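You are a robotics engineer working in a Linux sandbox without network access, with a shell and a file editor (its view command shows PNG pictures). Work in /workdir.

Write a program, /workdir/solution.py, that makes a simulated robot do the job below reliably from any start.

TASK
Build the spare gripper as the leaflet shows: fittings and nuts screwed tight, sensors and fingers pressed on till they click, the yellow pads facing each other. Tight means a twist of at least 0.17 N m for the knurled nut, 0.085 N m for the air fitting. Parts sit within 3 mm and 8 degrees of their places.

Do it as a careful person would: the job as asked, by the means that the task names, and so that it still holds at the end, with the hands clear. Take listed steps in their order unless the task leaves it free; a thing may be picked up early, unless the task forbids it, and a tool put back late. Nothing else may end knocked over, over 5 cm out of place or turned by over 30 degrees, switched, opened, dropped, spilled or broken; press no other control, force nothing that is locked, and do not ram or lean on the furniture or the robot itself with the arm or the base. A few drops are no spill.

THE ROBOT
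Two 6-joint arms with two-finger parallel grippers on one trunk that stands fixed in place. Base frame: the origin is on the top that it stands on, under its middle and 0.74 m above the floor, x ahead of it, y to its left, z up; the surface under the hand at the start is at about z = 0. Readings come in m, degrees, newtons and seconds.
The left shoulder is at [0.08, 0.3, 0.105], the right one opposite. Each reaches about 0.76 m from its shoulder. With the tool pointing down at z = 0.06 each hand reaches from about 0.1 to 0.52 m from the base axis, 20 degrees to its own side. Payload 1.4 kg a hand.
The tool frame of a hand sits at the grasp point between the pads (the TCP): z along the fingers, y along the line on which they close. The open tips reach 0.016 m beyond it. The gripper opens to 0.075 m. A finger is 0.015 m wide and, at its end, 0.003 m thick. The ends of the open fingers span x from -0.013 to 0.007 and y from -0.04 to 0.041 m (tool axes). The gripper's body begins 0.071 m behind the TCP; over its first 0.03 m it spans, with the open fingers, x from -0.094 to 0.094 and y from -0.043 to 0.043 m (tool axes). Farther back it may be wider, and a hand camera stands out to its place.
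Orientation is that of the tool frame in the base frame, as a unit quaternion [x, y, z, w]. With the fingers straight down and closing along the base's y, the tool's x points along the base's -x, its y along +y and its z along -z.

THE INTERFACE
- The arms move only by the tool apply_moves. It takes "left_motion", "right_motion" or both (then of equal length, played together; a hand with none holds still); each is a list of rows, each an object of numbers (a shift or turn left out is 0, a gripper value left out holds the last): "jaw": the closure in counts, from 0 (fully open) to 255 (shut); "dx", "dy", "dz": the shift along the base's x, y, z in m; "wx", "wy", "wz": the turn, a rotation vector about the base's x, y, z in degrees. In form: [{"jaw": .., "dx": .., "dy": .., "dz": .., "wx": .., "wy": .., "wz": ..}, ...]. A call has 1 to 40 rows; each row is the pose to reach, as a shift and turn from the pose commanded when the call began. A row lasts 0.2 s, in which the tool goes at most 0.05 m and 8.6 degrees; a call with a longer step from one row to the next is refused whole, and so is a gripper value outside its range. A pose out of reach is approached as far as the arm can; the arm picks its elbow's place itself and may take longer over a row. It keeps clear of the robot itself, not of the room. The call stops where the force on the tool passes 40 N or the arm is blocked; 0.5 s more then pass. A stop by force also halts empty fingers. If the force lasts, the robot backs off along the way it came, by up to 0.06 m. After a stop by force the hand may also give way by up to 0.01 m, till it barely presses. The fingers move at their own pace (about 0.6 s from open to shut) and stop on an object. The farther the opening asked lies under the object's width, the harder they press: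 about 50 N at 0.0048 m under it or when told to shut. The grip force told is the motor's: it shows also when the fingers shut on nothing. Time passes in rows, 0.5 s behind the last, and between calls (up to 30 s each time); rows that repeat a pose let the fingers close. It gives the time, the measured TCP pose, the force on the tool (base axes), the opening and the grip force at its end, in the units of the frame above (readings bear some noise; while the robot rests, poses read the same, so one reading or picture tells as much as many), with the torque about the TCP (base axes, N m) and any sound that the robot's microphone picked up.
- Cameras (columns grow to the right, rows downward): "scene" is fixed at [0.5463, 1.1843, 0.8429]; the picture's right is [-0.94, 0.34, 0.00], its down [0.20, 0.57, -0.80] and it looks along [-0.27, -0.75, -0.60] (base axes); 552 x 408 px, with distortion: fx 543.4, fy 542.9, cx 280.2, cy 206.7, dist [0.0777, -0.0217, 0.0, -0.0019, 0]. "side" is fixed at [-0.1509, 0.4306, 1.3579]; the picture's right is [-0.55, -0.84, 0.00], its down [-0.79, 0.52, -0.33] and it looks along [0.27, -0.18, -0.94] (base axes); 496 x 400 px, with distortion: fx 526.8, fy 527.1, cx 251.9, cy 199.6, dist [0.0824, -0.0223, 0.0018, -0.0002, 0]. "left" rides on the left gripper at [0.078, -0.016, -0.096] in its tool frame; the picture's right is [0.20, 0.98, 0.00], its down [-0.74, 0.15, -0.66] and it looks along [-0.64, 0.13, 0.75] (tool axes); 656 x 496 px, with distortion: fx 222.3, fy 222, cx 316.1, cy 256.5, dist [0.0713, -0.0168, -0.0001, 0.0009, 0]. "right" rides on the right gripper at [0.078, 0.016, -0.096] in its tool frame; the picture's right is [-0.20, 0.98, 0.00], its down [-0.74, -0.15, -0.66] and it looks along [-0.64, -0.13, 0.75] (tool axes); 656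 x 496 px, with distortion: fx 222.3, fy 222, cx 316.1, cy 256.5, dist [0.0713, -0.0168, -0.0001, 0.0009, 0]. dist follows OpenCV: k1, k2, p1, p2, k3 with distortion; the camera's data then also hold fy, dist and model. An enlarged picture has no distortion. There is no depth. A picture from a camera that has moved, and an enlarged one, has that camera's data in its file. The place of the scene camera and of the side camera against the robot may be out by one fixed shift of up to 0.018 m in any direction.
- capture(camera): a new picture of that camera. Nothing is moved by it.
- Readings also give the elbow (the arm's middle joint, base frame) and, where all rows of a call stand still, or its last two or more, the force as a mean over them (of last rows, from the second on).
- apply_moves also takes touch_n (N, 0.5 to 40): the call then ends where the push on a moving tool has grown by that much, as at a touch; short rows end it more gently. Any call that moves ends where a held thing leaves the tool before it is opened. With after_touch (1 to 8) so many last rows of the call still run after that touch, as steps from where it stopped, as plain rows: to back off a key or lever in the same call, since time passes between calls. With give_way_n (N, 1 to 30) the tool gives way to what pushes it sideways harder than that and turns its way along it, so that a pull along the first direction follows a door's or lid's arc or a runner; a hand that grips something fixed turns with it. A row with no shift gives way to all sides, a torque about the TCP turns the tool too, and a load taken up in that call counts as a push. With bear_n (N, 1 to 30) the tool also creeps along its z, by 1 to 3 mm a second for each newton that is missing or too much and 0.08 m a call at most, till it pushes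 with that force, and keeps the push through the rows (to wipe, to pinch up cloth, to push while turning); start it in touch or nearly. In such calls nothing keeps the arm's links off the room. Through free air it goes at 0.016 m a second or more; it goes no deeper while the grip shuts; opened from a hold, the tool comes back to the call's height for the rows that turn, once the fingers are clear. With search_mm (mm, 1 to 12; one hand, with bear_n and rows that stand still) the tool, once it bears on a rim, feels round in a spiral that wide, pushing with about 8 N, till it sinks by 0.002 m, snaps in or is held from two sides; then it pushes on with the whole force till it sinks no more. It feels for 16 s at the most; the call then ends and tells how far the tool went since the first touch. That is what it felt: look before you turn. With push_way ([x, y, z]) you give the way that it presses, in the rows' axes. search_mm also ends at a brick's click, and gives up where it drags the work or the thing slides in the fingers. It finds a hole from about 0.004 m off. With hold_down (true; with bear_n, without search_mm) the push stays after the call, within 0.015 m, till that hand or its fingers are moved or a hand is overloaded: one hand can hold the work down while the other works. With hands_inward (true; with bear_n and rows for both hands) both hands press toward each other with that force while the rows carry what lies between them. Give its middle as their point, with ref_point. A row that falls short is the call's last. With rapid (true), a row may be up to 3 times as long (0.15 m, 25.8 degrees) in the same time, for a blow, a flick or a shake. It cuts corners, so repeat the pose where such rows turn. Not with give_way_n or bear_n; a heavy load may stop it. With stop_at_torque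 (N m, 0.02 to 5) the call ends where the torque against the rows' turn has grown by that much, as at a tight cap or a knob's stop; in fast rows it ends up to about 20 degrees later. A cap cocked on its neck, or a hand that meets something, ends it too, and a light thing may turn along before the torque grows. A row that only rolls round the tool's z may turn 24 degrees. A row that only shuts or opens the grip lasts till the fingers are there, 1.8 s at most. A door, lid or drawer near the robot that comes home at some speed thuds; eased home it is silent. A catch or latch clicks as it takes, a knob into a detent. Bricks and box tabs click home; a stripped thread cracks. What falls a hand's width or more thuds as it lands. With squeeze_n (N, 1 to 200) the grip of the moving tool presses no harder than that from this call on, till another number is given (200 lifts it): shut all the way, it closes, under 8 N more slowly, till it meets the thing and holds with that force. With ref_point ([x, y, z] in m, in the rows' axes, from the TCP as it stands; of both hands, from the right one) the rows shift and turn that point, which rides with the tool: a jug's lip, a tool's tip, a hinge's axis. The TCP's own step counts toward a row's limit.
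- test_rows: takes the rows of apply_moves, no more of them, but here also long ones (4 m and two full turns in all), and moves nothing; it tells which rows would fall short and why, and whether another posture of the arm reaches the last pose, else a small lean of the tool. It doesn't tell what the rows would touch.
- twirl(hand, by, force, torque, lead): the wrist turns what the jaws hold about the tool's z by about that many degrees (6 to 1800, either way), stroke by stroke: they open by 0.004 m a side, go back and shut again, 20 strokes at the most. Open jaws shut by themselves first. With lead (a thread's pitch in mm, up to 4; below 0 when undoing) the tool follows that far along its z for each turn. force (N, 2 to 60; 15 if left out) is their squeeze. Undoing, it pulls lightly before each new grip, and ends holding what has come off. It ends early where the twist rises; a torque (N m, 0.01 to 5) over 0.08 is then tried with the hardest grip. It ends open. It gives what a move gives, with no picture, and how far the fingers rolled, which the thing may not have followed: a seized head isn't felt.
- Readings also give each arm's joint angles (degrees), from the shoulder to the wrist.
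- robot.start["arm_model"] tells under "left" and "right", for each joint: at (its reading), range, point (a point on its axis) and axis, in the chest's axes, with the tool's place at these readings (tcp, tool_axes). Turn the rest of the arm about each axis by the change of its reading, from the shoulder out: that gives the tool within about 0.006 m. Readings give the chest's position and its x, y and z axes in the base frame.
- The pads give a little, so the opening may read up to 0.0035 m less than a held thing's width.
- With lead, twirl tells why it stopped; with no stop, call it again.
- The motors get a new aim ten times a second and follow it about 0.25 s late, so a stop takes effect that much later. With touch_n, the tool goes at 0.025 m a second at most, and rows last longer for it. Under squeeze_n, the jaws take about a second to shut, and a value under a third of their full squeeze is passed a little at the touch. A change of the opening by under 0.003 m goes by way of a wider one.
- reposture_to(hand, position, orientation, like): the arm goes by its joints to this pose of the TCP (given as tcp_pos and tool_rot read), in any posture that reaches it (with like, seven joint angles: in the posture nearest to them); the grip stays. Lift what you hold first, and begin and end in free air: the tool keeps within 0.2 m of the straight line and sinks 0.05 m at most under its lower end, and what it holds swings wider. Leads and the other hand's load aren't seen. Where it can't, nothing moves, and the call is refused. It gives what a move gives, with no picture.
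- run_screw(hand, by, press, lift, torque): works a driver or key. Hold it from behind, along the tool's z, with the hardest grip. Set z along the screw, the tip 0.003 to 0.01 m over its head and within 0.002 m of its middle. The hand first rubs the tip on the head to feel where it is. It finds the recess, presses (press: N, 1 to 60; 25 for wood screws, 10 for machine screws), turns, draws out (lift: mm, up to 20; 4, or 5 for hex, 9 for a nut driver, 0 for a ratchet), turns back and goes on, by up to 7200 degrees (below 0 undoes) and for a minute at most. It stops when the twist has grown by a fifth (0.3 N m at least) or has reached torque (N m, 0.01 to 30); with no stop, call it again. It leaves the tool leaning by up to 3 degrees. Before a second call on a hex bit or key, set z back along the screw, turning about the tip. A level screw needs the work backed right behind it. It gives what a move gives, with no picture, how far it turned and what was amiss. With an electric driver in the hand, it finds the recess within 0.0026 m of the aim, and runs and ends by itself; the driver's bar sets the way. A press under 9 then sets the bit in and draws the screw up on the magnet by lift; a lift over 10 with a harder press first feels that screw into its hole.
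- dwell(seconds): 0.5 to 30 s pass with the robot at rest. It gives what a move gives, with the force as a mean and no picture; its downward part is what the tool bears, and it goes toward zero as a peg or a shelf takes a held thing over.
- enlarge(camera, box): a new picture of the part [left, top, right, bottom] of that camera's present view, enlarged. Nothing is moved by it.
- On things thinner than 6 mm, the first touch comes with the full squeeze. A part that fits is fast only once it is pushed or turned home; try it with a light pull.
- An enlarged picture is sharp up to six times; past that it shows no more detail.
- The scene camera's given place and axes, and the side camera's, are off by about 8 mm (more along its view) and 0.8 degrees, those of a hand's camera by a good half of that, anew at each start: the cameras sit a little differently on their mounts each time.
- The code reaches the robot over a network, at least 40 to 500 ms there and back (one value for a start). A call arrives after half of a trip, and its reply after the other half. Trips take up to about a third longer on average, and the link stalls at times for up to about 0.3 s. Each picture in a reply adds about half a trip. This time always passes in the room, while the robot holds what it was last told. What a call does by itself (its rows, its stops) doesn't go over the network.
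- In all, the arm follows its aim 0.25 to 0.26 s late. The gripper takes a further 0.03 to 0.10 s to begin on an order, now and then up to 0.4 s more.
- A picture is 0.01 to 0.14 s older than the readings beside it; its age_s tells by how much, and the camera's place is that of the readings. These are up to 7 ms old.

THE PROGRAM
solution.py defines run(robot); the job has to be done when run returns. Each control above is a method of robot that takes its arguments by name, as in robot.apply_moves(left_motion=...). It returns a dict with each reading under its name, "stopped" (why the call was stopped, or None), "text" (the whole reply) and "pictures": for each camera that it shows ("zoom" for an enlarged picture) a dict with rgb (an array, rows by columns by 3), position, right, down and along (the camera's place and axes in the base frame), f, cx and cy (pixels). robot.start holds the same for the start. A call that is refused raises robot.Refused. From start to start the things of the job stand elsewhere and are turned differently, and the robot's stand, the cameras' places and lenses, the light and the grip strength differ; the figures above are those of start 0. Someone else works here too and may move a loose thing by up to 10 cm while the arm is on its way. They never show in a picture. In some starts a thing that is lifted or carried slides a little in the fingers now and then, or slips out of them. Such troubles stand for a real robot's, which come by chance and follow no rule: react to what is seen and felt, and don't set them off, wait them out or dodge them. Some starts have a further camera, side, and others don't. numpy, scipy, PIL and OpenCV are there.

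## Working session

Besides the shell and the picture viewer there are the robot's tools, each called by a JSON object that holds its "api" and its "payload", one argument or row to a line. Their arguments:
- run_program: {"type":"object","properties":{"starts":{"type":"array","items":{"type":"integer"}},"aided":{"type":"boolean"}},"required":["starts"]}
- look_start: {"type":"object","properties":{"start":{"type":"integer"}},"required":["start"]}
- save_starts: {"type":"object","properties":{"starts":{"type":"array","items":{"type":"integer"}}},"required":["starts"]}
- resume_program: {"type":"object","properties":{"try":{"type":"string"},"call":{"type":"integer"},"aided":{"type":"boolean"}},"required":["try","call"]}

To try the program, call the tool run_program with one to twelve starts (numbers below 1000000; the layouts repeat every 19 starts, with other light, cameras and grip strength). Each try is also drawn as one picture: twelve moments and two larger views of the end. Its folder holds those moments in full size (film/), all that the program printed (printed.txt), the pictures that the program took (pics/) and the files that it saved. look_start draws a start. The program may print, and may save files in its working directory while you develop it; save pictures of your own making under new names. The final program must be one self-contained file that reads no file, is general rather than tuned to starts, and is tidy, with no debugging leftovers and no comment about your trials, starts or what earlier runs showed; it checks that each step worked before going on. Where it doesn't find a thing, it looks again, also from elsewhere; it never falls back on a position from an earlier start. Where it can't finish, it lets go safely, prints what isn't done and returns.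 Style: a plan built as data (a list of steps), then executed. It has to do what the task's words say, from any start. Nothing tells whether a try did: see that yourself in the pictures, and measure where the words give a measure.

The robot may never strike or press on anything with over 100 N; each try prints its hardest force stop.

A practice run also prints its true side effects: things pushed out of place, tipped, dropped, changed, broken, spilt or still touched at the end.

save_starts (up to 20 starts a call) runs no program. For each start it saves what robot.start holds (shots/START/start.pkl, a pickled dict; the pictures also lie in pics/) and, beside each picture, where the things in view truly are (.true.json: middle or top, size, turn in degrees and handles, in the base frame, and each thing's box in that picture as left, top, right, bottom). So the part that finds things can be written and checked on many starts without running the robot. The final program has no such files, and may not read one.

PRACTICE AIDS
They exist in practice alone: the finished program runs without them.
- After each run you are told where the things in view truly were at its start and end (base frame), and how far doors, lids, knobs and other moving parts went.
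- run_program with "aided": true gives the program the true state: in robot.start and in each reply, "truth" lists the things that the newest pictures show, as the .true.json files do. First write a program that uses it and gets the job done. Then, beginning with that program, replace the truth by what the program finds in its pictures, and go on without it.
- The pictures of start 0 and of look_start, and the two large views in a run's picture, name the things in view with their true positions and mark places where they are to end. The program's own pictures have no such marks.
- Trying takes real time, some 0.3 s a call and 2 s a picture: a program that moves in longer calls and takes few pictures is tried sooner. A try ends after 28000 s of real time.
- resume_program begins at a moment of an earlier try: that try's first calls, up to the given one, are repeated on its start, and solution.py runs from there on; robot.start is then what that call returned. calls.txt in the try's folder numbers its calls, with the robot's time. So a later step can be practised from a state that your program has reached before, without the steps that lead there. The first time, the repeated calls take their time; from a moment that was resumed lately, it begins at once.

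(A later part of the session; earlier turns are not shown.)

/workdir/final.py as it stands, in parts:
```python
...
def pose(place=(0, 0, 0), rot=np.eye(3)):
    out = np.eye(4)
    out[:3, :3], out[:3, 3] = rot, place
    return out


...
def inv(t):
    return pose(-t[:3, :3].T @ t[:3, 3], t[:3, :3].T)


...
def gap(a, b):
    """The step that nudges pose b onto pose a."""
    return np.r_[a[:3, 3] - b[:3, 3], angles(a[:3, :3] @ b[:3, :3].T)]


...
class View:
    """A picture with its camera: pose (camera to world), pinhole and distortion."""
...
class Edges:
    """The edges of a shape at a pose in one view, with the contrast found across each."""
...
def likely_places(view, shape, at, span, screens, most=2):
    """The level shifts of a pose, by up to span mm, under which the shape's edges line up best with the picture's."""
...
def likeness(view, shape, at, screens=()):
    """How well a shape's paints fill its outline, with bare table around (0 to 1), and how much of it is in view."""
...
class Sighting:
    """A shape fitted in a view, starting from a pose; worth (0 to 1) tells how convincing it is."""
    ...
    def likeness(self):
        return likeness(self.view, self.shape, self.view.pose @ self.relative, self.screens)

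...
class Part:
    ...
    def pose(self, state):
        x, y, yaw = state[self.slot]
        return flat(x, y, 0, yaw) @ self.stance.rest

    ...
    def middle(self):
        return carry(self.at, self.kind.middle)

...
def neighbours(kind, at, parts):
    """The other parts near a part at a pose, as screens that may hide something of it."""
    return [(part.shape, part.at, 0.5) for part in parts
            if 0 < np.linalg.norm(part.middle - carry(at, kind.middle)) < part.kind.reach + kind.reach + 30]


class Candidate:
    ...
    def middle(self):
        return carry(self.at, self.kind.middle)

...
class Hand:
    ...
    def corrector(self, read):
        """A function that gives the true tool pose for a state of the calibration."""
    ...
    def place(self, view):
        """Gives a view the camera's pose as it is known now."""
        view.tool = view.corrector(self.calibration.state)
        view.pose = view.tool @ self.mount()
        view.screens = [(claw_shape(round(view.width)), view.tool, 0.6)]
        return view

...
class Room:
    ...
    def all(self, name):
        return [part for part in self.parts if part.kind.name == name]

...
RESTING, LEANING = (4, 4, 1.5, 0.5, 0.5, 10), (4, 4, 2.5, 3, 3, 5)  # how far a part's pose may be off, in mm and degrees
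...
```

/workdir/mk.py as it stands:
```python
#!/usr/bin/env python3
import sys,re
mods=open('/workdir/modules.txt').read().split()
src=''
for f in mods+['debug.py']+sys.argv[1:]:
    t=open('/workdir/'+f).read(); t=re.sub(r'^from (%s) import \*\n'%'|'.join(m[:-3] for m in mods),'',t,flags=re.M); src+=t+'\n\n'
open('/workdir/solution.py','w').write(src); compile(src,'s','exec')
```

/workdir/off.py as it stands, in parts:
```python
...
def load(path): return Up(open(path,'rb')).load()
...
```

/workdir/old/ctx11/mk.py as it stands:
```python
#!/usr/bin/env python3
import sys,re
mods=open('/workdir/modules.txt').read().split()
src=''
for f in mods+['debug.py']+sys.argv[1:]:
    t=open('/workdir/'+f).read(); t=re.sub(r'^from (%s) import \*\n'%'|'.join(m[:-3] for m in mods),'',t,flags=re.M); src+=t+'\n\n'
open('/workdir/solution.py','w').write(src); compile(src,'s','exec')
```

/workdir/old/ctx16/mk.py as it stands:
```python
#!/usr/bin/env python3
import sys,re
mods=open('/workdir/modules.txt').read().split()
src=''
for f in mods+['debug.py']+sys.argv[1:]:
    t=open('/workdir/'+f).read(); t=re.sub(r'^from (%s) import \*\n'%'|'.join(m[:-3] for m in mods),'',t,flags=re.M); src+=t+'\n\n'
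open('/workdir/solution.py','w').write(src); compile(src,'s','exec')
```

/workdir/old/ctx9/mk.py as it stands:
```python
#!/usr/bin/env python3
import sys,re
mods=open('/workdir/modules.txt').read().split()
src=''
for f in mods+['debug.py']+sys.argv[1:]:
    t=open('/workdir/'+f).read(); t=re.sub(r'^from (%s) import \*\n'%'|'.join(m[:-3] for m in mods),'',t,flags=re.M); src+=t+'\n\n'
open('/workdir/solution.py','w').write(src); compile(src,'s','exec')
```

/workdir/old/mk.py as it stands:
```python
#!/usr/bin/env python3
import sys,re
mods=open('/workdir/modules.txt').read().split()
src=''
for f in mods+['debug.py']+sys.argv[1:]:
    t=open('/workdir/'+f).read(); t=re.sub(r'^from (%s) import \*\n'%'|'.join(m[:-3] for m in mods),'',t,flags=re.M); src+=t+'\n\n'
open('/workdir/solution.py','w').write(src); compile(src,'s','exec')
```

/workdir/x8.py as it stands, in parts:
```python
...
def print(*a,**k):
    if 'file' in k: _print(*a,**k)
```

View /workdir/v/b.png

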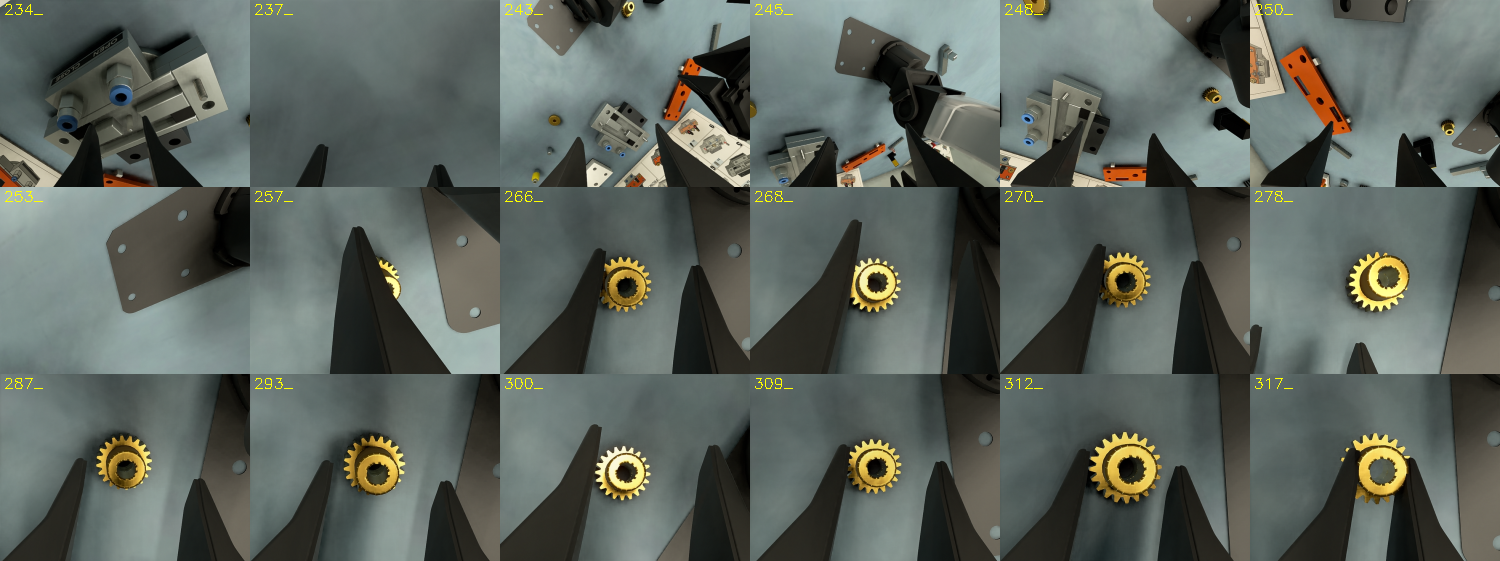

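View /workdir/v/a.png

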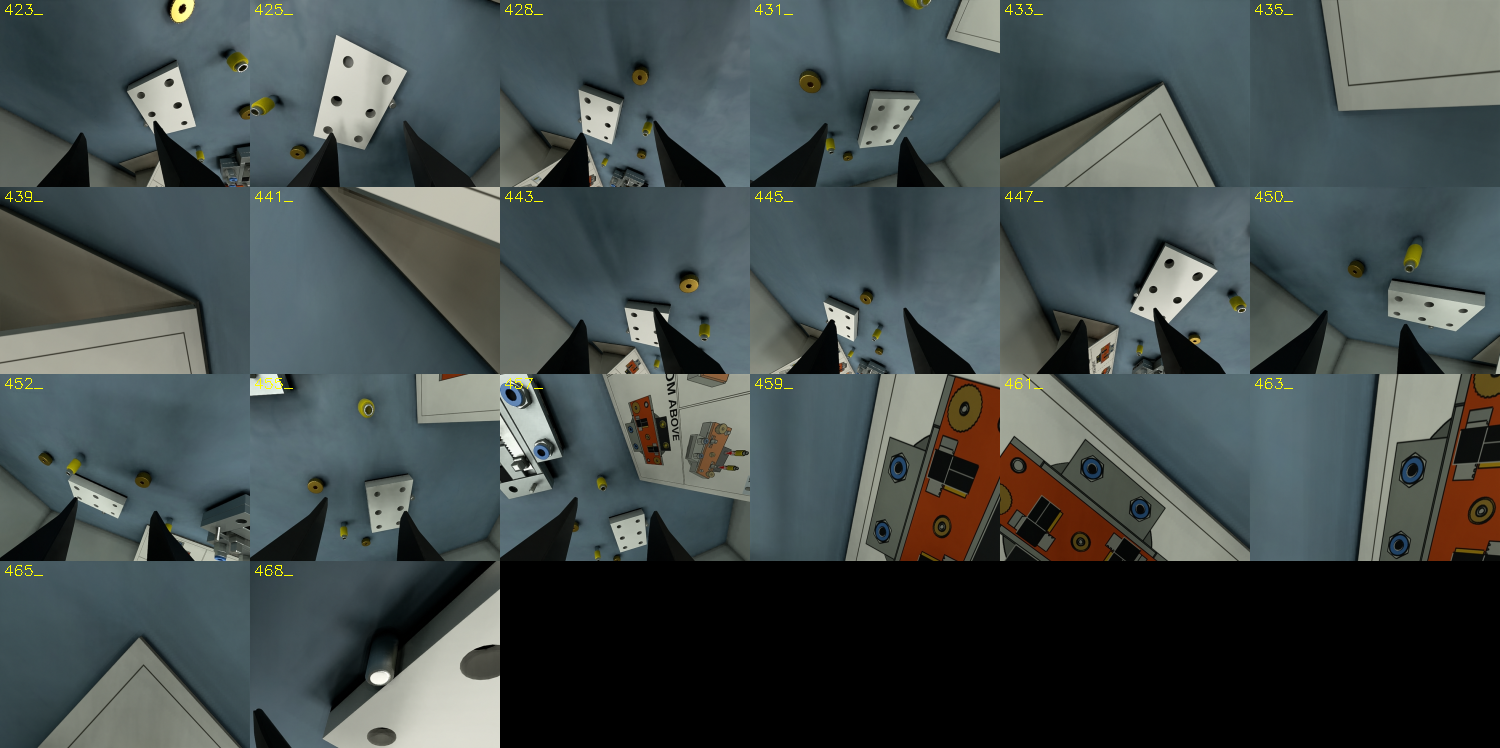

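```bash
cd /workdir; python - <<'E'
import cv2,numpy as np
ims=[cv2.resize(cv2.imread(f'runs/047_start366/pics/{n}_zoom.png'),(480,360),interpolation=cv2.INTER_AREA) for n in (406,412,468)]
cv2.imwrite('v/b.png',np.hstack(ims))
E
awk 'NR>=352 && NR<=378' runs/047_start366/calls.txt | awk '{printf "%s:%s:%s ", $1,$2,substr($4,1,1)}'; echo; sed -n 127,205p kinds.py; sed -n 60,128p sight.py; sed -n 150,227p sight.py
```

```text
352:576.4:a 353:578.2:a 354:580.0:a 355:581.3:a 356:582.6:a 357:584.0:a 358:585.1:a 359:585.5:e 360:588.8:a 361:592.5:a 362:593.0:e 363:594.5:a 364:595.6:a 365:596.7:a 366:597.9:a 367:599.3:a 368:599.7:e 369:601.0:a 370:602.2:a 371:603.2:a 372:604.5:a 373:605.8:a 374:607.1:a 375:608.5:a 376:609.7:a 377:611.1:a 378:615.3:a 
        """Takes a sighting of this part into the calibration; tells whether it fitted in."""
        view = sighting.view.hand.place(sighting.view)
        seen = view.pose @ sighting.relative
        relative = sighting.relative @ self.kind.spin(seen, self.at)
        ray, large = seen[:3, 3] - view.pose[:3, 3], self.stance.size > 100
        noise = 9 * sighting.noise + np.diag([0.6, 0.6, 0.45] + ([0.25, 0.25, 0.2] if large else [9, 9, 1])) ** 2
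        noise[:3, :3] += np.outer(ray, ray) * (0.002 if large else 0.025) ** 2
        fitted = self.calibration.update(
            lambda state: gap(view.corrector(state) @ view.hand.mount(state) @ relative, self.pose(state)),
            noise, np.r_[view.hand.share, self.slot], gate)
        view.hand.place(view)
        return fitted


def neighbours(kind, at, parts):
    """The other parts near a part at a pose, as screens that may hide something of it."""
    return [(part.shape, part.at, 0.5) for part in parts
            if 0 < np.linalg.norm(part.middle - carry(at, kind.middle)) < part.kind.reach + kind.reach + 30]


class Candidate:
    """A guess at a resting part, judged in every view that shows it."""

    def __init__(self, kind, stance, at, views, others):
        self.kind, self.stance, self.at, self.screens = kind, stance, at, neighbours(kind, at, others)
        self.sightings = []
        shown = [(view, *likeness(view, kind.shape, at, self.screens)) for view in views
                 if view.inside(view.project(self.middle), -40) and 0 < view.scale(self.middle) / view.focal[0] * 520 > 1]
        self.views = [view for view, _, seen in shown if seen > 0.3]
        self.worth = self.mean([(view, like, seen) for view, like, seen in shown if seen > 0.3])

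    @property
    def middle(self):
        return carry(self.at, self.kind.middle)

    def mean(self, scores):
        """The mean of the views' scores; a view counts by its size, and for less if it disagrees."""
        weights = [seen ** 2 * min(view.scale(self.middle), 2.0) * (0.5 + score) for view, score, seen in scores]
        return (np.dot(weights, [score for _, score, _ in scores]) + 0.06) / (sum(weights) + 0.2)

    def judge(self, slack=1.0):
        """Fits the edges in each view; slack widens the play that the cameras' poses are given."""
        tilt = slack * 0.5 if self.stance.upright else 4.0
        spread, self.sightings = (4 * slack, 4 * slack, 1.5 * slack, tilt, tilt, 10), []
        merit, step = lambda sighting: sighting.worth * sighting.seen, self.stance.step
        first = [seek(view, self.kind.shape, self.at, spread, 2 * step + 4, self.screens) for view in self.views]
        self.at = max(first, key=merit).at
        for own in first:
            shared = Sighting(own.view, self.kind.shape, self.at, spread, step, self.screens)
            near = np.abs(gap(own.at @ self.kind.spin(own.at, self.at), self.at)).max() < 7
            self.sightings.append(max(own, shared, key=merit) if near else shared)
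        self.sightings.sort(key=merit, reverse=True)
        self.worth = self.mean([(s.view, s.worth, s.seen) for s in self.sightings])
        return self

    def prove(self, view):
        """Judges the guess anew in one close view, more strictly if the part is to be lying."""
        sighting = seek(view, self.kind.shape, self.at, (4, 4, 2, 1, 1, 10), 12, self.screens, self.kind.spins(self.stance))
        self.at, self.sightings, self.worth = sighting.at, [sighting], sighting.proof + (0.15 if self.stance.upright else 0.07)
        return self

    def clashes(self, part):
        return part.kind is not REST and min(part.shape.distance(carry(inv(part.at), self.middle[None]))[0],
                                             self.kind.shape.distance(carry(inv(self.at), part.middle[None]))[0]) < 3


def spot(kind, stances, views, area, others, most, slack=1.0):
    """The likeliest candidates for a kind of part where none of the other parts is, the best first."""
    spots = []
    for stance in stances:
        vague = stance.size < 15 or stance.upright and stance.size < 100
        for score, poses in stance.sweep(views, area, others, 4 * kind.count + 12 * vague):
            guesses = sorted((Candidate(kind, stance, at, views, others) for at in poses), key=lambda c: -c.worth)
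            if guesses[0].worth > 0.2 and not any(map(guesses[0].clashes, others)):
                spots.append((score + guesses[0].worth, [c for c in guesses[:2] if c.views and c.worth > 0.8 * guesses[0].worth]))
    spots.sort(key=lambda pair: -pair[0])
    return sorted((c.judge(slack) for _, guesses in spots[:most] for c in guesses), key=lambda c: -c.worth)
        red, green, blue = cv2.split((chroma(view.rgb) - table).astype(np.float32))
        self.free = ~grown(silhouette(view, *view.screens[0][:2]), 4) if view.screens else np.ones(red.shape, bool)
        weight = np.exp(-0.5 * (red ** 2 + blue ** 2) / 0.04 ** 2 - 0.5 * (green / 0.6) ** 2) * self.free
        smooth = lambda image: cv2.blur(cv2.blur(image.astype(np.float32), (41, 41)), (41, 41))
        green = green - smooth(weight * green) / (smooth(weight) + 0.01)
        odds = {name: np.exp(-0.5 * sum(((tone - m) / s) ** 2 for tone, m, s in zip((green, red, blue), mean, spread)))
                / np.prod(spread) ** 0.8 for name, (mean, spread) in PAINTS.items()}
        total = sum(odds.values()) + 0.1
        self.shares = {coat: (255 * sum(odds[name] for name in names) / total).astype(np.uint8) for coat, names in COATS.items()}
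        glare = np.clip((view.rgb.min(2) - 205.0) * 8, 0, 255).astype(np.uint8)
        self.shares["steel"] = np.maximum(self.shares["grey"], glare)

    def share(self, coat, window=np.s_[:]):
        return self.shares[coat][window].astype(np.float32) / 255


def likeness(view, shape, at, screens=()):
    """How well a shape's paints fill its outline, with bare table around (0 to 1), and how much of it is in view."""
    corners, eye = carry(at, shape.corners()), view.pose[:3, 3]
    if ((corners - eye) @ view.pose[:3, 2]).min() < 30:
        return 0.0, 0.0
    coats = {coat: i + 1 for i, coat in enumerate(sorted({coat for _, _, coat in shape.solids} | {"chrome"}))}
    margin, pixels = int(np.clip(4 * view.scale(at[:3, 3]), 4, 18)), view.project(corners)
    low, high = pixels.min(0) - margin, pixels.max(0) + margin
    (left, top), (right, bottom) = np.clip([low, high + 1], 0, view.rgb.shape[1::-1]).astype(int)
    if min(right - left, bottom - top) < margin:
        return 0.0, 0.0
    window = np.s_[top:bottom, left:right]
    labels, free = silhouette(view, shape, at, values=coats)[window], view.paints.free[window]
    rim = grown(labels, margin) & ~grown(labels, margin / 2)
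    for other, where, _ in screens:
        outside = ~grown(silhouette(view, other, where)[window], 2)
        rim &= outside
        if other.hides(carry(inv(where), eye), carry(inv(where), corners)).any():
            free = free & outside
    owns = {coat: (labels == label) & free for coat, label in coats.items() if coat != "chrome"}
    fills = [(view.paints.share(coat, window)[own].mean(), own.sum() ** 0.7) for coat, own in owns.items() if own.any()]
    if not fills:
        return 0.0, 0.0
    shares, weights = np.array(fills).T
    around = (view.paints.share("bare", window)[rim & free].sum() + 10) / ((rim & free).sum() + 20)
    seen = free[labels > 0].mean() * min(labels.size / np.prod(high - low), 1)
    return np.exp(np.average(np.log(shares + 0.03), weights=weights)) * (0.25 + 0.75 * around), seen


def overlay(views, coats, others, grid, size, levels):
    """For some levels, maps of some paints outside the other parts: their mean share in the views, and the share they agree on.

    grid takes a map's cells to x and y.
    """
    totals = np.zeros((len(levels), size[1], size[0], 3), np.float32)
    columns, rows = (np.arange(count, dtype=np.float32) for count in size)
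    for view in views:
        known = np.zeros(view.rgb.shape[:2], np.uint8)
        for part in others:
            silhouette(view, part.shape, part.at, known)
        free = (view.paints.free & ~grown(known, 2)).astype(np.float32)
        share = cv2.blur(sum(map(view.paints.share, coats)), (2, 2))
        key = cv2.merge([share * free, np.log(share + 0.02) * free, free])
        camera = np.c_[np.r_[np.diag(view.focal), [[0, 0]]], np.r_[view.centre, 1]] @ inv(view.pose)[:3]
        for total, level in zip(totals, levels):
            warp = np.c_[camera[:, :2], camera[:, 3] + camera[:, 2] * level] @ grid
            depth = np.add.outer(rows * np.float32(warp[2, 1]), columns * np.float32(warp[2, 0])) + np.float32(warp[2, 2])
            weight = np.where((depth > 60) & (depth < 520), 250 / depth.clip(60), 0)
            total += cv2.warpPerspective(key, warp, size, flags=cv2.INTER_LINEAR | cv2.WARP_INVERSE_MAP) * weight[..., None]
    shares, logs, weights = np.moveaxis(totals, -1, 0)
    return [dict(zip(levels, maps)) for maps in ((shares + 0.03) / (weights + 0.2), np.exp((logs - 0.2) / (weights + 0.2)))]



    def sweep(self, views, area, others, most):
        """Likely spots in an area (x, x, y, y) by paint alone: for each its score and a few poses."""
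        border = int(np.linalg.norm(np.vstack(self.probes)[:, :2], axis=1).max() / self.step) + 1
        width, height = (int((area[i + 1] - area[i]) / self.step) + 1 for i in (0, 2))
        grid = np.array([[self.step, 0, area[0] - border * self.step], [0, self.step, area[2] - border * self.step], [0, 0, 1]])
        mean, agreed = overlay(views, self.coats, others, grid, (width + 2 * border, height + 2 * border), self.levels)

        def paint(maps, probes, yaw):
            cells = (probes @ turn(Z * yaw).T / self.step).round().astype(int) + border
            return sum(maps[z][y:y + height, x:x + width] for (x, y, _), z in zip(cells, probes[:, 2])) / len(probes)

        scores = np.zeros((len(self.yaws), height, width), np.float32)
        for score, yaw in zip(scores, self.yaws):
            sides = [paint(agreed, probes, yaw) for probes in self.probes[1:]]
            score += paint(mean, self.probes[0], yaw) - 0.15 * sum(sides) - 0.4 * np.max(sides, 0)
        spots, near = [], int((0.5 * self.size + 5) / self.step)
        while len(spots) < most and scores.max() > 0.2:
            _, y, x = np.unravel_index(scores.argmax(), scores.shape)
            top, left = max(y - near, 0), max(x - near, 0)
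            local, poses = scores[:, top:y + near, left:x + near], []
            spots.append((local.max(), poses))
            while len(poses) < 6 and local.max() > 0.7 * spots[-1][0]:
                j, y, x = np.unravel_index(local.argmax(), local.shape)
                poses.append(flat(area[0] + (left + x) * self.step, area[2] + (top + y) * self.step, 0, self.yaws[j]) @ self.rest)
                local[np.abs(wrap(self.yaws - self.yaws[j])) < 25] = 0
            local[:] = 0
        return spots


class Sighting:
    """A shape fitted in a view, starting from a pose; worth (0 to 1) tells how convincing it is."""

    def __init__(self, view, shape, start, spread, reach, screens=()):
        self.view, self.shape, self.screens = view, shape, screens
        self.at, self.match, certainty = fit(view, shape, start, spread, reach, view.screens + list(screens))
        self.noise = np.linalg.inv(certainty - 0.999 * np.diag(1 / np.asarray(spread, float) ** 2))
        self.relative = inv(view.pose) @ self.at

    @cached_property
    def likeness(self):
        return likeness(self.view, self.shape, self.view.pose @ self.relative, self.screens)

    @property
    def seen(self):
        return self.likeness[1]

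    @property
    def worth(self):
        return (self.match * self.likeness[0]) ** 0.5

    @property
    def proof(self):
        """The stricter measure for a close view: edges on every side and of every direction, and bare table around."""
        view, at = self.view, self.view.pose @ self.relative
        scale = view.scale(at[:3, 3])
        width = max(1.5, 0.4 * scale)
        edges = Edges(view, self.shape, at, 3 * width, view.screens + list(self.screens), 2.0 if scale > 3 else 1.0)
        if len(edges.points) < 10:
            return 0.0
        support, weakest = edges.support(at, width), []
        for vectors, period in ((edges.normals, 180), (edges.pixels - edges.pixels.mean(0), 360)):
            bearings = np.degrees(np.arctan2(vectors[:, 1], vectors[:, 0]))
            sectors = np.abs(wrap(bearings - np.arange(12)[:, None] * period / 12, period)) < period / 6
            weakest.append(((sectors @ support + 1) / (sectors.sum(1) + 2)).min())
        own = silhouette(view, self.shape, at)
        rim = grown(own, 6 * scale) & ~grown(own, 2 * scale) & view.paints.free
        for other, where, _ in self.screens:
            rim &= ~grown(silhouette(view, other, where), 2 * scale)
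        bare = (view.paints.share("bare")[rim].sum() + 10) / (rim.sum() + 20)
        return (support.mean() ** 2 * np.prod(weakest) * bare ** 2 * self.likeness[0]) ** (1 / 7)


def seek(view, shape, guess, spread, span, screens=(), spins=(0,), by="worth"):
    """The best sighting of a shape within span mm of a guess."""
    starts = [at for spin in spins
              for at in likely_places(view, shape, guess @ flat(0, 0, 0, spin), span, view.screens + list(screens))]
    return max((Sighting(view, shape, at, spread, span / 8 + 1, screens) for at in starts), key=attrgetter(by))
```

View /workdir/v/b.png

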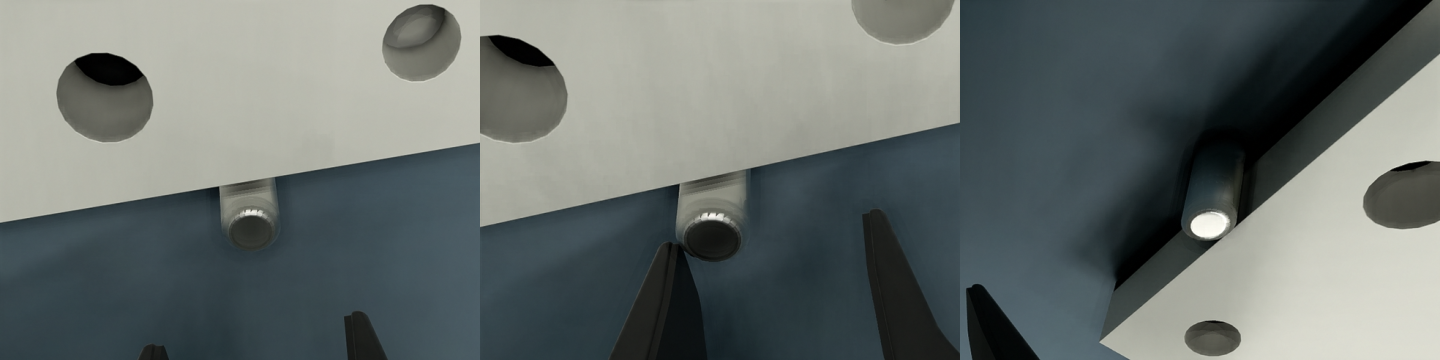

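```bash
cd /workdir; sed -n 1,58p sight.py; sed -n 160,267p vis.py; sed -n 1,50p vis.py; cat runs/047_start366/pics/406_zoom.json | tr -d ' \n'; grep -ah "found holder" runs/0*_start{347,328,309,5,195,214}/log.txt
```

```text
from shapes import *

# Log colour against the table's (green, red over green, blue over green), and the spread of each.
PAINTS = {"table": ((-0.03, 0, 0), (0.13, 0.035, 0.035)), "shade": ((-0.3, 0, 0), (0.3, 0.035, 0.035)),
          "grey": ((-0.1, 0.13, -0.12), (0.45, 0.04, 0.04)), "slate": ((-0.85, 0.12, -0.08), (0.3, 0.04, 0.04)),
          "mirror": ((-0.3, 0.03, -0.04), (0.5, 0.08, 0.07)), "black": ((-2.8, 0.1, -0.07), (0.7, 0.2, 0.2)),
          "orange": ((-0.55, 1.02, -1.7), (0.4, 0.12, 0.5)), "yellow": ((0.1, 0.24, -2.3), (0.45, 0.08, 0.7)),
          "brass": ((-0.65, 0.37, -1.2), (0.65, 0.09, 0.42)), "blue": ((0, -0.27, 0.3), (0.35, 0.1, 0.08)),
          "coal": ((-1.5, 0.08, -0.06), (0.35, 0.07, 0.07))}
COATS = {"bare": ("table", "shade"), "grey": ("grey", "slate"), "slate": ("slate", "coal"),
         "black": ("black", "coal", "slate"), **{name: (name,) for name in ("orange", "yellow", "brass", "blue")}}


def chroma(rgb):
    tones = np.log(cv2.GaussianBlur(rgb.astype(np.float32), (0, 0), 1.0) + 4)
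    return tones - tones[..., 1:2] * np.float32((1, 0, 1))


def pixel_grid(view, step):
    return np.mgrid[step // 2:view.rgb.shape[0]:step, step // 2:view.rgb.shape[1]:step][::-1].reshape(2, -1).T


def silhouette(view, shape, at, canvas=None, values=None):
    """Draws the solids of a shape, the nearest last, each with its paint's value. Steel mirrors but on its top."""
    canvas = np.zeros(view.rgb.shape[:2], np.uint8) if canvas is None else canvas
    solids = [(carry(at, corners), coat) for corners, _, coat in shape.solids]
    for corners, coat in sorted(solids, key=lambda solid: -np.linalg.norm(solid[0].mean(0) - view.pose[:3, 3])):
        if ((corners - view.pose[:3, 3]) @ view.pose[:3, 2]).min() > 5:
            pixels = (view.project(corners) * 8).round().astype(np.int32)
            if values and coat == "steel":
                cv2.fillConvexPoly(canvas, cv2.convexHull(pixels), values["chrome"], shift=3)
                pixels = pixels[corners[:, 2] > corners[:, 2].max() - min(3.0, 0.5 * np.ptp(corners[:, 2]))]
            cv2.fillConvexPoly(canvas, cv2.convexHull(pixels), values[coat] if values else 1, shift=3)
    return canvas


def grown(mask, radius):
    size = 2 * int(max(radius, 1)) + 1
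    return cv2.dilate(mask.astype(np.uint8), cv2.getStructuringElement(cv2.MORPH_ELLIPSE, (size, size))) > 0


def table_colour(views):
    """The commonest colour of the table in front of the robot, as one camera renders it."""
    tones = []
    for view in views:
        pixels = pixel_grid(view, 8)
        x, y, _ = view.hit(pixels).T
        tones.append(chroma(view.rgb)[tuple(pixels[(x > 60) & (x < 400) & (np.abs(y) < 400)].T[::-1])])
    tones = np.vstack(tones)
    mode = np.median(tones, 0)
    for width in (0.15, 0.08, 0.05, 0.03, 0.03):
        mode = np.average(tones, 0, np.exp(-0.5 * (((tones - mode) / (width, 0.5, width)) ** 2).sum(1)))
    return mode


class Paints:
    """For each pixel of a view, how likely it shows each paint."""

        return hidden


class Edges:
    """The edges of a shape at a pose in one view, with the contrast found across each."""

    def __init__(self, view, shape, at, reach, screens=(), blur=1.0):
        eye = view.pose[:3, 3]
        local_eye = carry(inv(at), eye)
        points, tangents = shape.outline(local_eye)
        world = carry(at, points)
        pixels = view.project(world)
        along = view.project(carry(at, points + 0.1 * tangents)) - pixels
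        length = np.linalg.norm(along, axis=1)
        keep = view.inside(pixels) & (length > 0.02 * view.scale(at[:3, 3]))
        keep[keep] = ~shape.hides(local_eye, points[keep])
        for other, where, grow in screens:
            back = inv(where)
            keep[keep] = ~other.hides(carry(back, eye), carry(back, world[keep]), grow)
        self.view, self.points, self.pixels = view, points[keep], pixels[keep]
        self.keep = keep  # debug
        along = along[keep] / length[keep, None]
        self.normals = along[:, ::-1] * (1, -1)
        self.offsets = np.arange(-reach, reach + 0.01, 0.5 * blur)
        self.contrast = np.zeros((len(along), len(self.offsets)))
        if len(along):
            steps = np.arange(-2, len(self.offsets) + 2) * 0.5 * blur - reach
            across = self.pixels[:, None] + steps[:, None] * self.normals[:, None]
            tones = sum(sample(view.tones(blur), across + k * blur * along[:, None]) for k in (-1.5, 0, 1.5)) / np.float32(3000)
            rise = np.sqrt(((tones[:, 3:] - tones[:, :-3]) ** 2).mean(-1))
            rise = (rise[:, 1:] + rise[:, :-1]) / 2
            self.peaks(rise)

    def peaks(self, rise):
        """Keeps the local maxima of the contrast, placed to a fraction of a step."""
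        left, mid, right = rise[:, :-2], rise[:, 1:-1], rise[:, 2:]
        top = (mid > left) & (mid >= right)
        shift = 0.5 * (right - left) / np.maximum(2 * mid - left - right, 1e-6)
        self.spots = self.offsets[1:-1] + np.where(top, shift, 0) * (self.offsets[1] - self.offsets[0])
        self.contrast = np.where(top, mid ** 2 / (mid ** 2 + 0.05 ** 2), 0)

    def offset(self, at):
        return ((self.view.project(carry(at, self.points)) - self.pixels) * self.normals).sum(1)

    def pull(self, now, width):
        """Where the picture's edges draw each point, and how firmly."""
        weight = self.contrast * np.exp(-0.5 * ((self.spots - now[:, None]) / width) ** 2)
        total = weight.sum(1)
        return (weight * self.spots).sum(1) / (total + 1e-9), total / (total + 0.3)

    def support(self, at, width=1.2):
        """For each point, how well a clear edge lies on it (0 to 1)."""
        return (self.contrast * np.exp(-0.5 * ((self.spots - self.offset(at)[:, None]) / width) ** 2)).max(1)


def fit(view, shape, start, spread, reach=4.0, screens=(), prior=None):
    """The pose near start whose edges match the picture, with its share of matched edges and its certainty.

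    spread holds the expected error of the prior pose (mm and degrees, world axes); reach is the search width in mm.
    """
    prior = start if prior is None else prior
    stiffness = np.diag(1 / np.asarray(spread, float) ** 2)
    at, width = start, max(reach * view.scale(start[:3, 3]) / 2, 1.5)
    while True:
        edges = Edges(view, shape, at, 3 * width + 2, screens, blur=2.0 if width > 8 else 1.0)
        if len(edges.points) < 10:
            return at, 0.0, stiffness
        base = edges.offset(at)
        slopes = np.array([edges.offset(nudge(at, 0.01 * e)) - base for e in np.eye(6)]).T / 0.01
        step, start_gap = np.zeros(6), gap(at, prior)
        for narrow in np.geomspace(1, 0.5, 6):
            now = slopes @ step
            goal, weight = edges.pull(now, max(width * narrow, 1.0))
            weight = weight / (max(width * narrow, 1.0) ** 2 + 1)
            certainty = slopes.T @ (slopes * weight[:, None]) + stiffness
            step += np.linalg.solve(certainty, slopes.T @ (weight * (goal - now)) - stiffness @ (start_gap + step))
        at = nudge(at, step)
        if width <= 1.5:
            return at, float(edges.support(at).mean()), certainty
        width = max(width / 2, 1.5)


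def grain(tones, blur):
    """For each pixel, how clearly an edge runs through it, as a vector at twice the angle of the edge's normal."""
    dx, dy = (cv2.Sobel(tones, cv2.CV_32F, k, 1 - k, scale=0.001) for k in (1, 0))
    xx, xy, yy = (cv2.GaussianBlur(cv2.transform(p, np.ones((1, 3))), (0, 0), blur) for p in (dx * dx, dx * dy, dy * dy))
    return cv2.merge([xx - yy, 2 * xy]) / (xx + yy + 0.03)[..., None]


def likely_places(view, shape, at, span, screens, most=2):
    """The level shifts of a pose, by up to span mm, under which the shape's edges line up best with the picture's."""
    edges, middle = Edges(view, shape, at, 2, screens), carry(at, shape.corners().mean(0))
    if len(edges.points) < 10:
        return [at]
    count = int(np.clip(span * view.scale(middle) / 1.5, 2, 12))
    step = span * view.scale(middle) / count
    corner = (edges.pixels.min(0) - (count + 2) * step).clip(0).astype(int)
    right, bottom = (edges.pixels.max(0) + (count + 2) * step).astype(int)
    field = grain(view.tones()[corner[1]:bottom, corner[0]:right], 0.5 * step)
    shifts = np.mgrid[-count:count + 1, -count:count + 1].reshape(2, -1).T * step
    pixels, (u, v) = edges.pixels[::len(edges.pixels) // 300 + 1], edges.normals[::len(edges.pixels) // 300 + 1].T
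    scores = (sample(field, pixels - corner + shifts[:, None], cv2.BORDER_CONSTANT) * np.c_[u * u - v * v, 2 * u * v]).sum((1, 2))
    places = []
    for _ in range(most):
        best = shifts[scores.argmax()]
        places.append(pose(view.hit(view.project(middle) + best, middle[2]) - middle) @ at)
        scores[np.linalg.norm(shifts - best, axis=1) < 2.5 * step] = -np.inf
    return places
from geo import *


class View:
    """A picture with its camera: pose (camera to world), pinhole and distortion."""

    def __init__(self, picture):
        self.rgb = picture.get("rgb")
        axes = np.array([picture["right"], picture["down"], picture["along"]], float).T
        self.pose = pose(np.array(picture["position"]) * 1000, squared(axes))
        self.focal = np.array([picture["f"], picture.get("fy", picture["f"])])
        self.centre = np.array([picture["cx"], picture["cy"]])
        self.dist = np.array(picture.get("dist", np.zeros(5)), float)
        self._tones = {}

    def project(self, points):
        local = (np.asarray(points, float) - self.pose[:3, 3]) @ self.pose[:3, :3]
        xy = local[..., :2] / np.maximum(local[..., 2:], 1.0)
        r2 = np.minimum((xy ** 2).sum(-1, keepdims=True), 3.5)
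        return xy * (1 + self.dist[0] * r2 + self.dist[1] * r2 ** 2) * self.focal + self.centre

    def ray(self, pixels):
        seen = xy = (np.asarray(pixels, float) - self.centre) / self.focal
        for _ in range(6):
            r2 = np.minimum((xy ** 2).sum(-1, keepdims=True), 3.5)
            xy = seen / (1 + self.dist[0] * r2 + self.dist[1] * r2 ** 2)
        return np.concatenate([xy, np.ones_like(xy[..., :1])], -1) @ self.pose[:3, :3].T

    def hit(self, pixels, height=0.0):
        ray = self.ray(pixels)
        return self.pose[:3, 3] + ray * (height - self.pose[2, 3]) / np.minimum(ray[..., 2:], -1e-3)

    def inside(self, pixels, margin=3):
        rows, columns = self.rgb.shape[:2]
        return ((pixels >= margin) & (pixels < (columns - margin, rows - margin))).all(-1)

    def scale(self, point):
        """Pixels per mm at a point."""
        return self.focal[0] / ((point - self.pose[:3, 3]) @ self.pose[:3, 2])

    @cached_property
    def paints(self):
        return Paints(self, self.hand.table)

    def tones(self, blur=1.0):
        """Log colours in thousandths, so that contrast doesn't depend on the light."""
        if blur not in self._tones:
            smooth = cv2.GaussianBlur(self.rgb.astype(np.float32), (0, 0), blur)
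            self._tones[blur] = (1000 * np.log(smooth + 0.3 * np.median(self.rgb[::4, ::4]) + 5)).astype(np.int16)
        return self._tones[blur]
{"position":[0.4069,-0.0734,0.1696],"right":[0.4383,0.8911,0.1176],"down":[0.5931,-0.385,0.7071],"along":[0.6754,-0.2401,-0.6973],"f":1344.7,"cx":367.5,"cy":615.5,"age_s":0.11}[38 48s] found holder 0 [ 434.56 -106.71   13.  ] 73 0.82 
[38 60s] found holder 0 [ 435.19 -106.71   13.  ] 73 0.83 
[38 57s] found holder 0 [ 434.4  -107.46   13.  ] 73 0.8 
[38 51s] found holder 0 [ 435.48 -105.43   13.  ] 73 0.84 
[38 49s] found holder 0 [ 435.5  -107.03   13.  ] 73 0.82 grep: runs/0*_start5/log.txt: No such file or directory
```

```bash
cd /workdir; cat x13.py; ./mk.py x13.py
```

```text
def run(robot):
    robot=begin(robot); B=Builder(robot); B.finder.survey(); checkpoint(B,'s')
```

{"api": "run_program", "payload": {
  "starts": [366,368],
  "aided": true
}}

```text
start 366: the program ran to its end; ended at 98 s after 43 calls; force stops 0; side effects: none; picture: runs/048_start366/film.png
truly, at the start (base frame, m): gripper housing middle [0.381, 0.201, 0.03], turned 72.0 degrees; pinion middle [0.288, 0.37, 0.013], turned 158.0 degrees; gripper cover middle [0.457, 0.414, 0.016], turned -91.0 degrees; toothed jaw middle [0.212, 0.048, 0.018], turned 106.0 degrees; dowel pin middle [0.397, 0.018, 0.014], turned 152.0 degrees; toothed jaw middle [0.288, 0.445, 0.018], turned -133.0 degrees; dowel pin middle [0.489, -0.106, 0.014], turned 110.0 degrees; gripper finger middle [0.176, 0.326, 0.034], turned 69.0 degrees; knurled nut middle [0.342, -0.207, 0.009], turned 6.0 degrees; air fitting middle [0.26, -0.123, 0.018], turned -3.0 degrees; jaw sensor middle [0.453, 0.068, 0.024], turned 50.0 degrees;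 gripper finger middle [0.455, 0.551, 0.034], turned 121.0 degrees; knurled nut middle [0.336, 0.003, 0.009], turned 110.0 degrees; air fitting middle [0.3, -0.201, 0.018], turned -138.0 degrees; jaw sensor middle [0.323, -0.115, 0.024], turned -119.0 degrees; cover rest middle [0.457, 0.414, 0.006], turned -91.0 degrees
truly, at the end (base frame, m): gripper housing middle [0.381, 0.201, 0.03], turned 72.0 degrees; pinion middle [0.288, 0.37, 0.013], turned 158.0 degrees; gripper cover middle [0.457, 0.414, 0.016], turned -91.0 degrees; toothed jaw middle [0.212, 0.048, 0.018], turned 106.0 degrees; dowel pin middle [0.397, 0.018, 0.014], turned 152.0 degrees; toothed jaw middle [0.288, 0.445, 0.018], turned -133.0 degrees; dowel pin middle [0.489, -0.106, 0.014], turned 110.0 degrees; gripper finger middle [0.176, 0.326, 0.034], turned 69.0 degrees; knurled nut middle [0.342, -0.207, 0.009], turned 6.0 degrees; air fitting middle [0.26, -0.123, 0.018], turned -3.0 degrees; jaw sensor middle [0.453, 0.068, 0.024], turned 50.0 degrees; gripper finger middle [0.455, 0.551, 0.034], turned 121.0 degrees; knurled nut middle [0.336, 0.003, 0.009], turned 110.0 degrees; air fitting middle [0.3, -0.201, 0.018], turned -138.0 degrees; jaw sensor middle [0.323, -0.115, 0.024], turned -119.0 degrees; pin holder middle [0.436, -0.109, 0.013], turned -107.0 degrees

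start 368: the program ran to its end; ended at 82 s after 42 calls; force stops 0; side effects: none; picture: runs/048_start368/film.png
truly, at the start (base frame, m): gripper housing middle [0.303, 0.172, 0.03], turned 9.0 degrees; pinion middle [0.178, 0.269, 0.013], turned 168.0 degrees; gripper cover middle [0.374, 0.373, 0.016], turned -57.0 degrees; toothed jaw middle [0.335, 0.521, 0.018], turned 149.0 degrees; dowel pin middle [0.426, -0.043, 0.014], turned -70.0 degrees; toothed jaw middle [0.025, 0.444, 0.018], turned 54.0 degrees; dowel pin middle [0.194, 0.012, 0.014], turned -30.0 degrees; gripper finger middle [0.145, 0.414, 0.034], turned 139.0 degrees; knurled nut middle [0.157, 0.087, 0.009], turned 111.0 degrees; air fitting middle [0.475, -0.077, 0.018], turned 28.0 degrees; jaw sensor middle [0.368, -0.114, 0.024], turned 122.0 degrees; gripper finger middle [0.424, 0.555, 0.034], turned -133.0 degrees; knurled nut middle [0.259, 0.011, 0.009], turned -125.0 degrees; air fitting middle [0.14, -0.008, 0.018], turned 55.0 degrees; jaw sensor middle [0.207, -0.064, 0.024], turned 173.0 degrees; cover rest middle [0.374, 0.373, 0.006], turned -57.0 degrees
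truly, at the end (base frame, m): gripper housing middle [0.303, 0.172, 0.03], turned 9.0 degrees; pinion middle [0.178, 0.269, 0.013], turned 168.0 degrees; gripper cover middle [0.374, 0.373, 0.016], turned -57.0 degrees; toothed jaw middle [0.335, 0.521, 0.018], turned 149.0 degrees; dowel pin middle [0.426, -0.043, 0.014], turned -70.0 degrees; toothed jaw middle [0.025, 0.444, 0.018], turned 54.0 degrees; dowel pin middle [0.194, 0.012, 0.014], turned -30.0 degrees; gripper finger middle [0.145, 0.414, 0.034], turned 139.0 degrees; knurled nut middle [0.157, 0.087, 0.009], turned 111.0 degrees; air fitting middle [0.475, -0.077, 0.018], turned 28.0 degrees; jaw sensor middle [0.368, -0.114, 0.024], turned 122.0 degrees; gripper finger middle [0.424, 0.555, 0.034], turned -133.0 degrees; knurled nut middle [0.259, 0.011, 0.009], turned -125.0 degrees; air fitting middle [0.14, -0.008, 0.018], turned 55.0 degrees; jaw sensor middle [0.207, -0.064, 0.024], turned 173.0 degrees; pin holder middle [0.353, -0.02, 0.013], turned -90.0 degrees
```

```bash
cd /workdir; grep -aE "found (dowel|holder)|inspect" runs/048_start366/log.txt | cut -c1-170; cat > rp.py <<'E'
# views from a final run's pictures, with a survey checkpoint's calibration
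from off import *
import json,off
def view_of(run,n,hand,width=75):
    d=json.load(open(f'runs/{run}/pics/{n:03d}_zoom.json')); d['rgb']=cv2.imread(f'runs/{run}/pics/{n:03d}_zoom.png')[...,::-1].copy()
    v=View(d); v.corrector=hand.corrector(v.pose@inv(hand.seat)); v.hand,v.width=hand,width; return hand.place(v)
def drawn(v,items,w=480):
    im=v.rgb[...,::-1].copy()
    for shape,at,col in items:
        for p in Edges(v,shape,at,2,v.screens).pixels: cv2.circle(im,tuple(int(x) for x in p),1,col,-1)
    return cv2.resize(im,(w,w*3//4),interpolation=cv2.INTER_AREA)
E
cat > t101.py <<'E'
from rp import *
B=load('runs/048_start366/ck_s.pk')[1]; room=B.room; R=room.hands[1]
part=min(room.all('dowel'),key=lambda p:p.middle[1]); hol=room.all('holder')[0]; print(part.middle,part.worth)
ims=[]
for n,span,w in ((406,14,26),(412,5,26),(412,14,26),(468,12,75)):
    v=view_of('047_start366',n,R,w); screens=neighbours(part.kind,part.at,room.parts); items=[(hol.shape,hol.at,(255,0,0)),(part.shape,part.at,(255,255,0))]
    for at,col in zip(likely_places(v,part.shape,part.at,span,v.screens+screens,4),((0,255,0),(0,0,255),(0,255,255),(255,0,255))):
        s=Sighting(v,part.shape,at,RESTING,span/8+1,screens); print(n,gap(s.at,part.at)[:3].round(1),'match %.2f worth %.2f proof %.2f like %.2f'%(s.match,s.worth,s.proof,s.likeness[0]),len(Edges(v,part.shape,s.at,2,v.screens+screens).points)); items.append((part.shape,s.at,col))
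    ims.append(drawn(v,items[:4],640))
cv2.imwrite('v/a.png',np.vstack([np.hstack(ims[:2]),np.hstack(ims[2:])]))
E
OMP_NUM_THREADS=1 python t101.py
```

```text
[38 61s] found holder 0 [ 435.42 -107.69   13.  ] 73 0.83 
[38 61s] found dowel 0 [397.25  19.77  14.  ] 0 0.61 true [-0.3 -1.8] yaw 152.0 tilt 0
[40 84s] inspect housing 0 (381, 203) -> 0 [381.26 204.51  36.44] proof 0.82 true [-0.3 -3.5] yaw 72.0 tilt 0
[43 97s] inspect dowel 0 (489, -104) -> 0 [ 488.79 -103.43   19.13] proof 0.69 true [ 0.2 -2.6] yaw 110.0 tilt 0
[43 97s] found dowel 0 [ 487.99 -102.96   14.  ] 0 0.69 true [ 1. -3.] yaw 110.0 tilt 0
[ 487.99 -102.96   14.  ] 0.6921080609715611
406 [0.8 0.1 0.2] match 0.50 worth 0.62 proof 0.60 like 0.79 133
406 [-4.1  2.1 -1.3] match 0.31 worth 0.41 proof 0.47 like 0.55 79
406 [ 1.6 -0.2  0.2] match 0.47 worth 0.55 proof 0.57 like 0.66 139
406 [-5.6 -8.1 -0.2] match 0.20 worth 0.07 proof 0.15 like 0.02 98
412 [ 2.9 -3.3 -4.4] match 0.47 worth 0.54 proof 0.62 like 0.62 127
412 [ 3.2 -3.5 -3.6] match 0.55 worth 0.55 proof 0.68 like 0.55 131
412 [ 2.9 -3.3 -4.5] match 0.47 worth 0.54 proof 0.61 like 0.63 127
412 [ 2.6 -3.2 -3.6] match 0.46 worth 0.53 proof 0.62 like 0.61 130
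412 [ 3.2 -3.5 -3.6] match 0.55 worth 0.55 proof 0.68 like 0.55 131
412 [ 4.3 -4.1 -1.9] match 0.38 worth 0.37 proof 0.40 like 0.36 140
412 [-5.2  2.   1. ] match 0.29 worth 0.39 proof 0.44 like 0.52 102
412 [-5.5 -9.  -0. ] match 0.22 worth 0.07 proof 0.16 like 0.02 112
468 [-2.8  3.9  0.7] match 0.61 worth 0.00 proof 0.00 like 0.00 159
468 [-3.2  5.3  0.1] match 0.45 worth 0.00 proof 0.00 like 0.00 157
468 [-0.8 -1.7 -1.5] match 0.37 worth 0.22 proof 0.28 like 0.12 205
468 [-1.2  0.1  2.3] match 0.42 worth 0.33 proof 0.32 like 0.25 206
```

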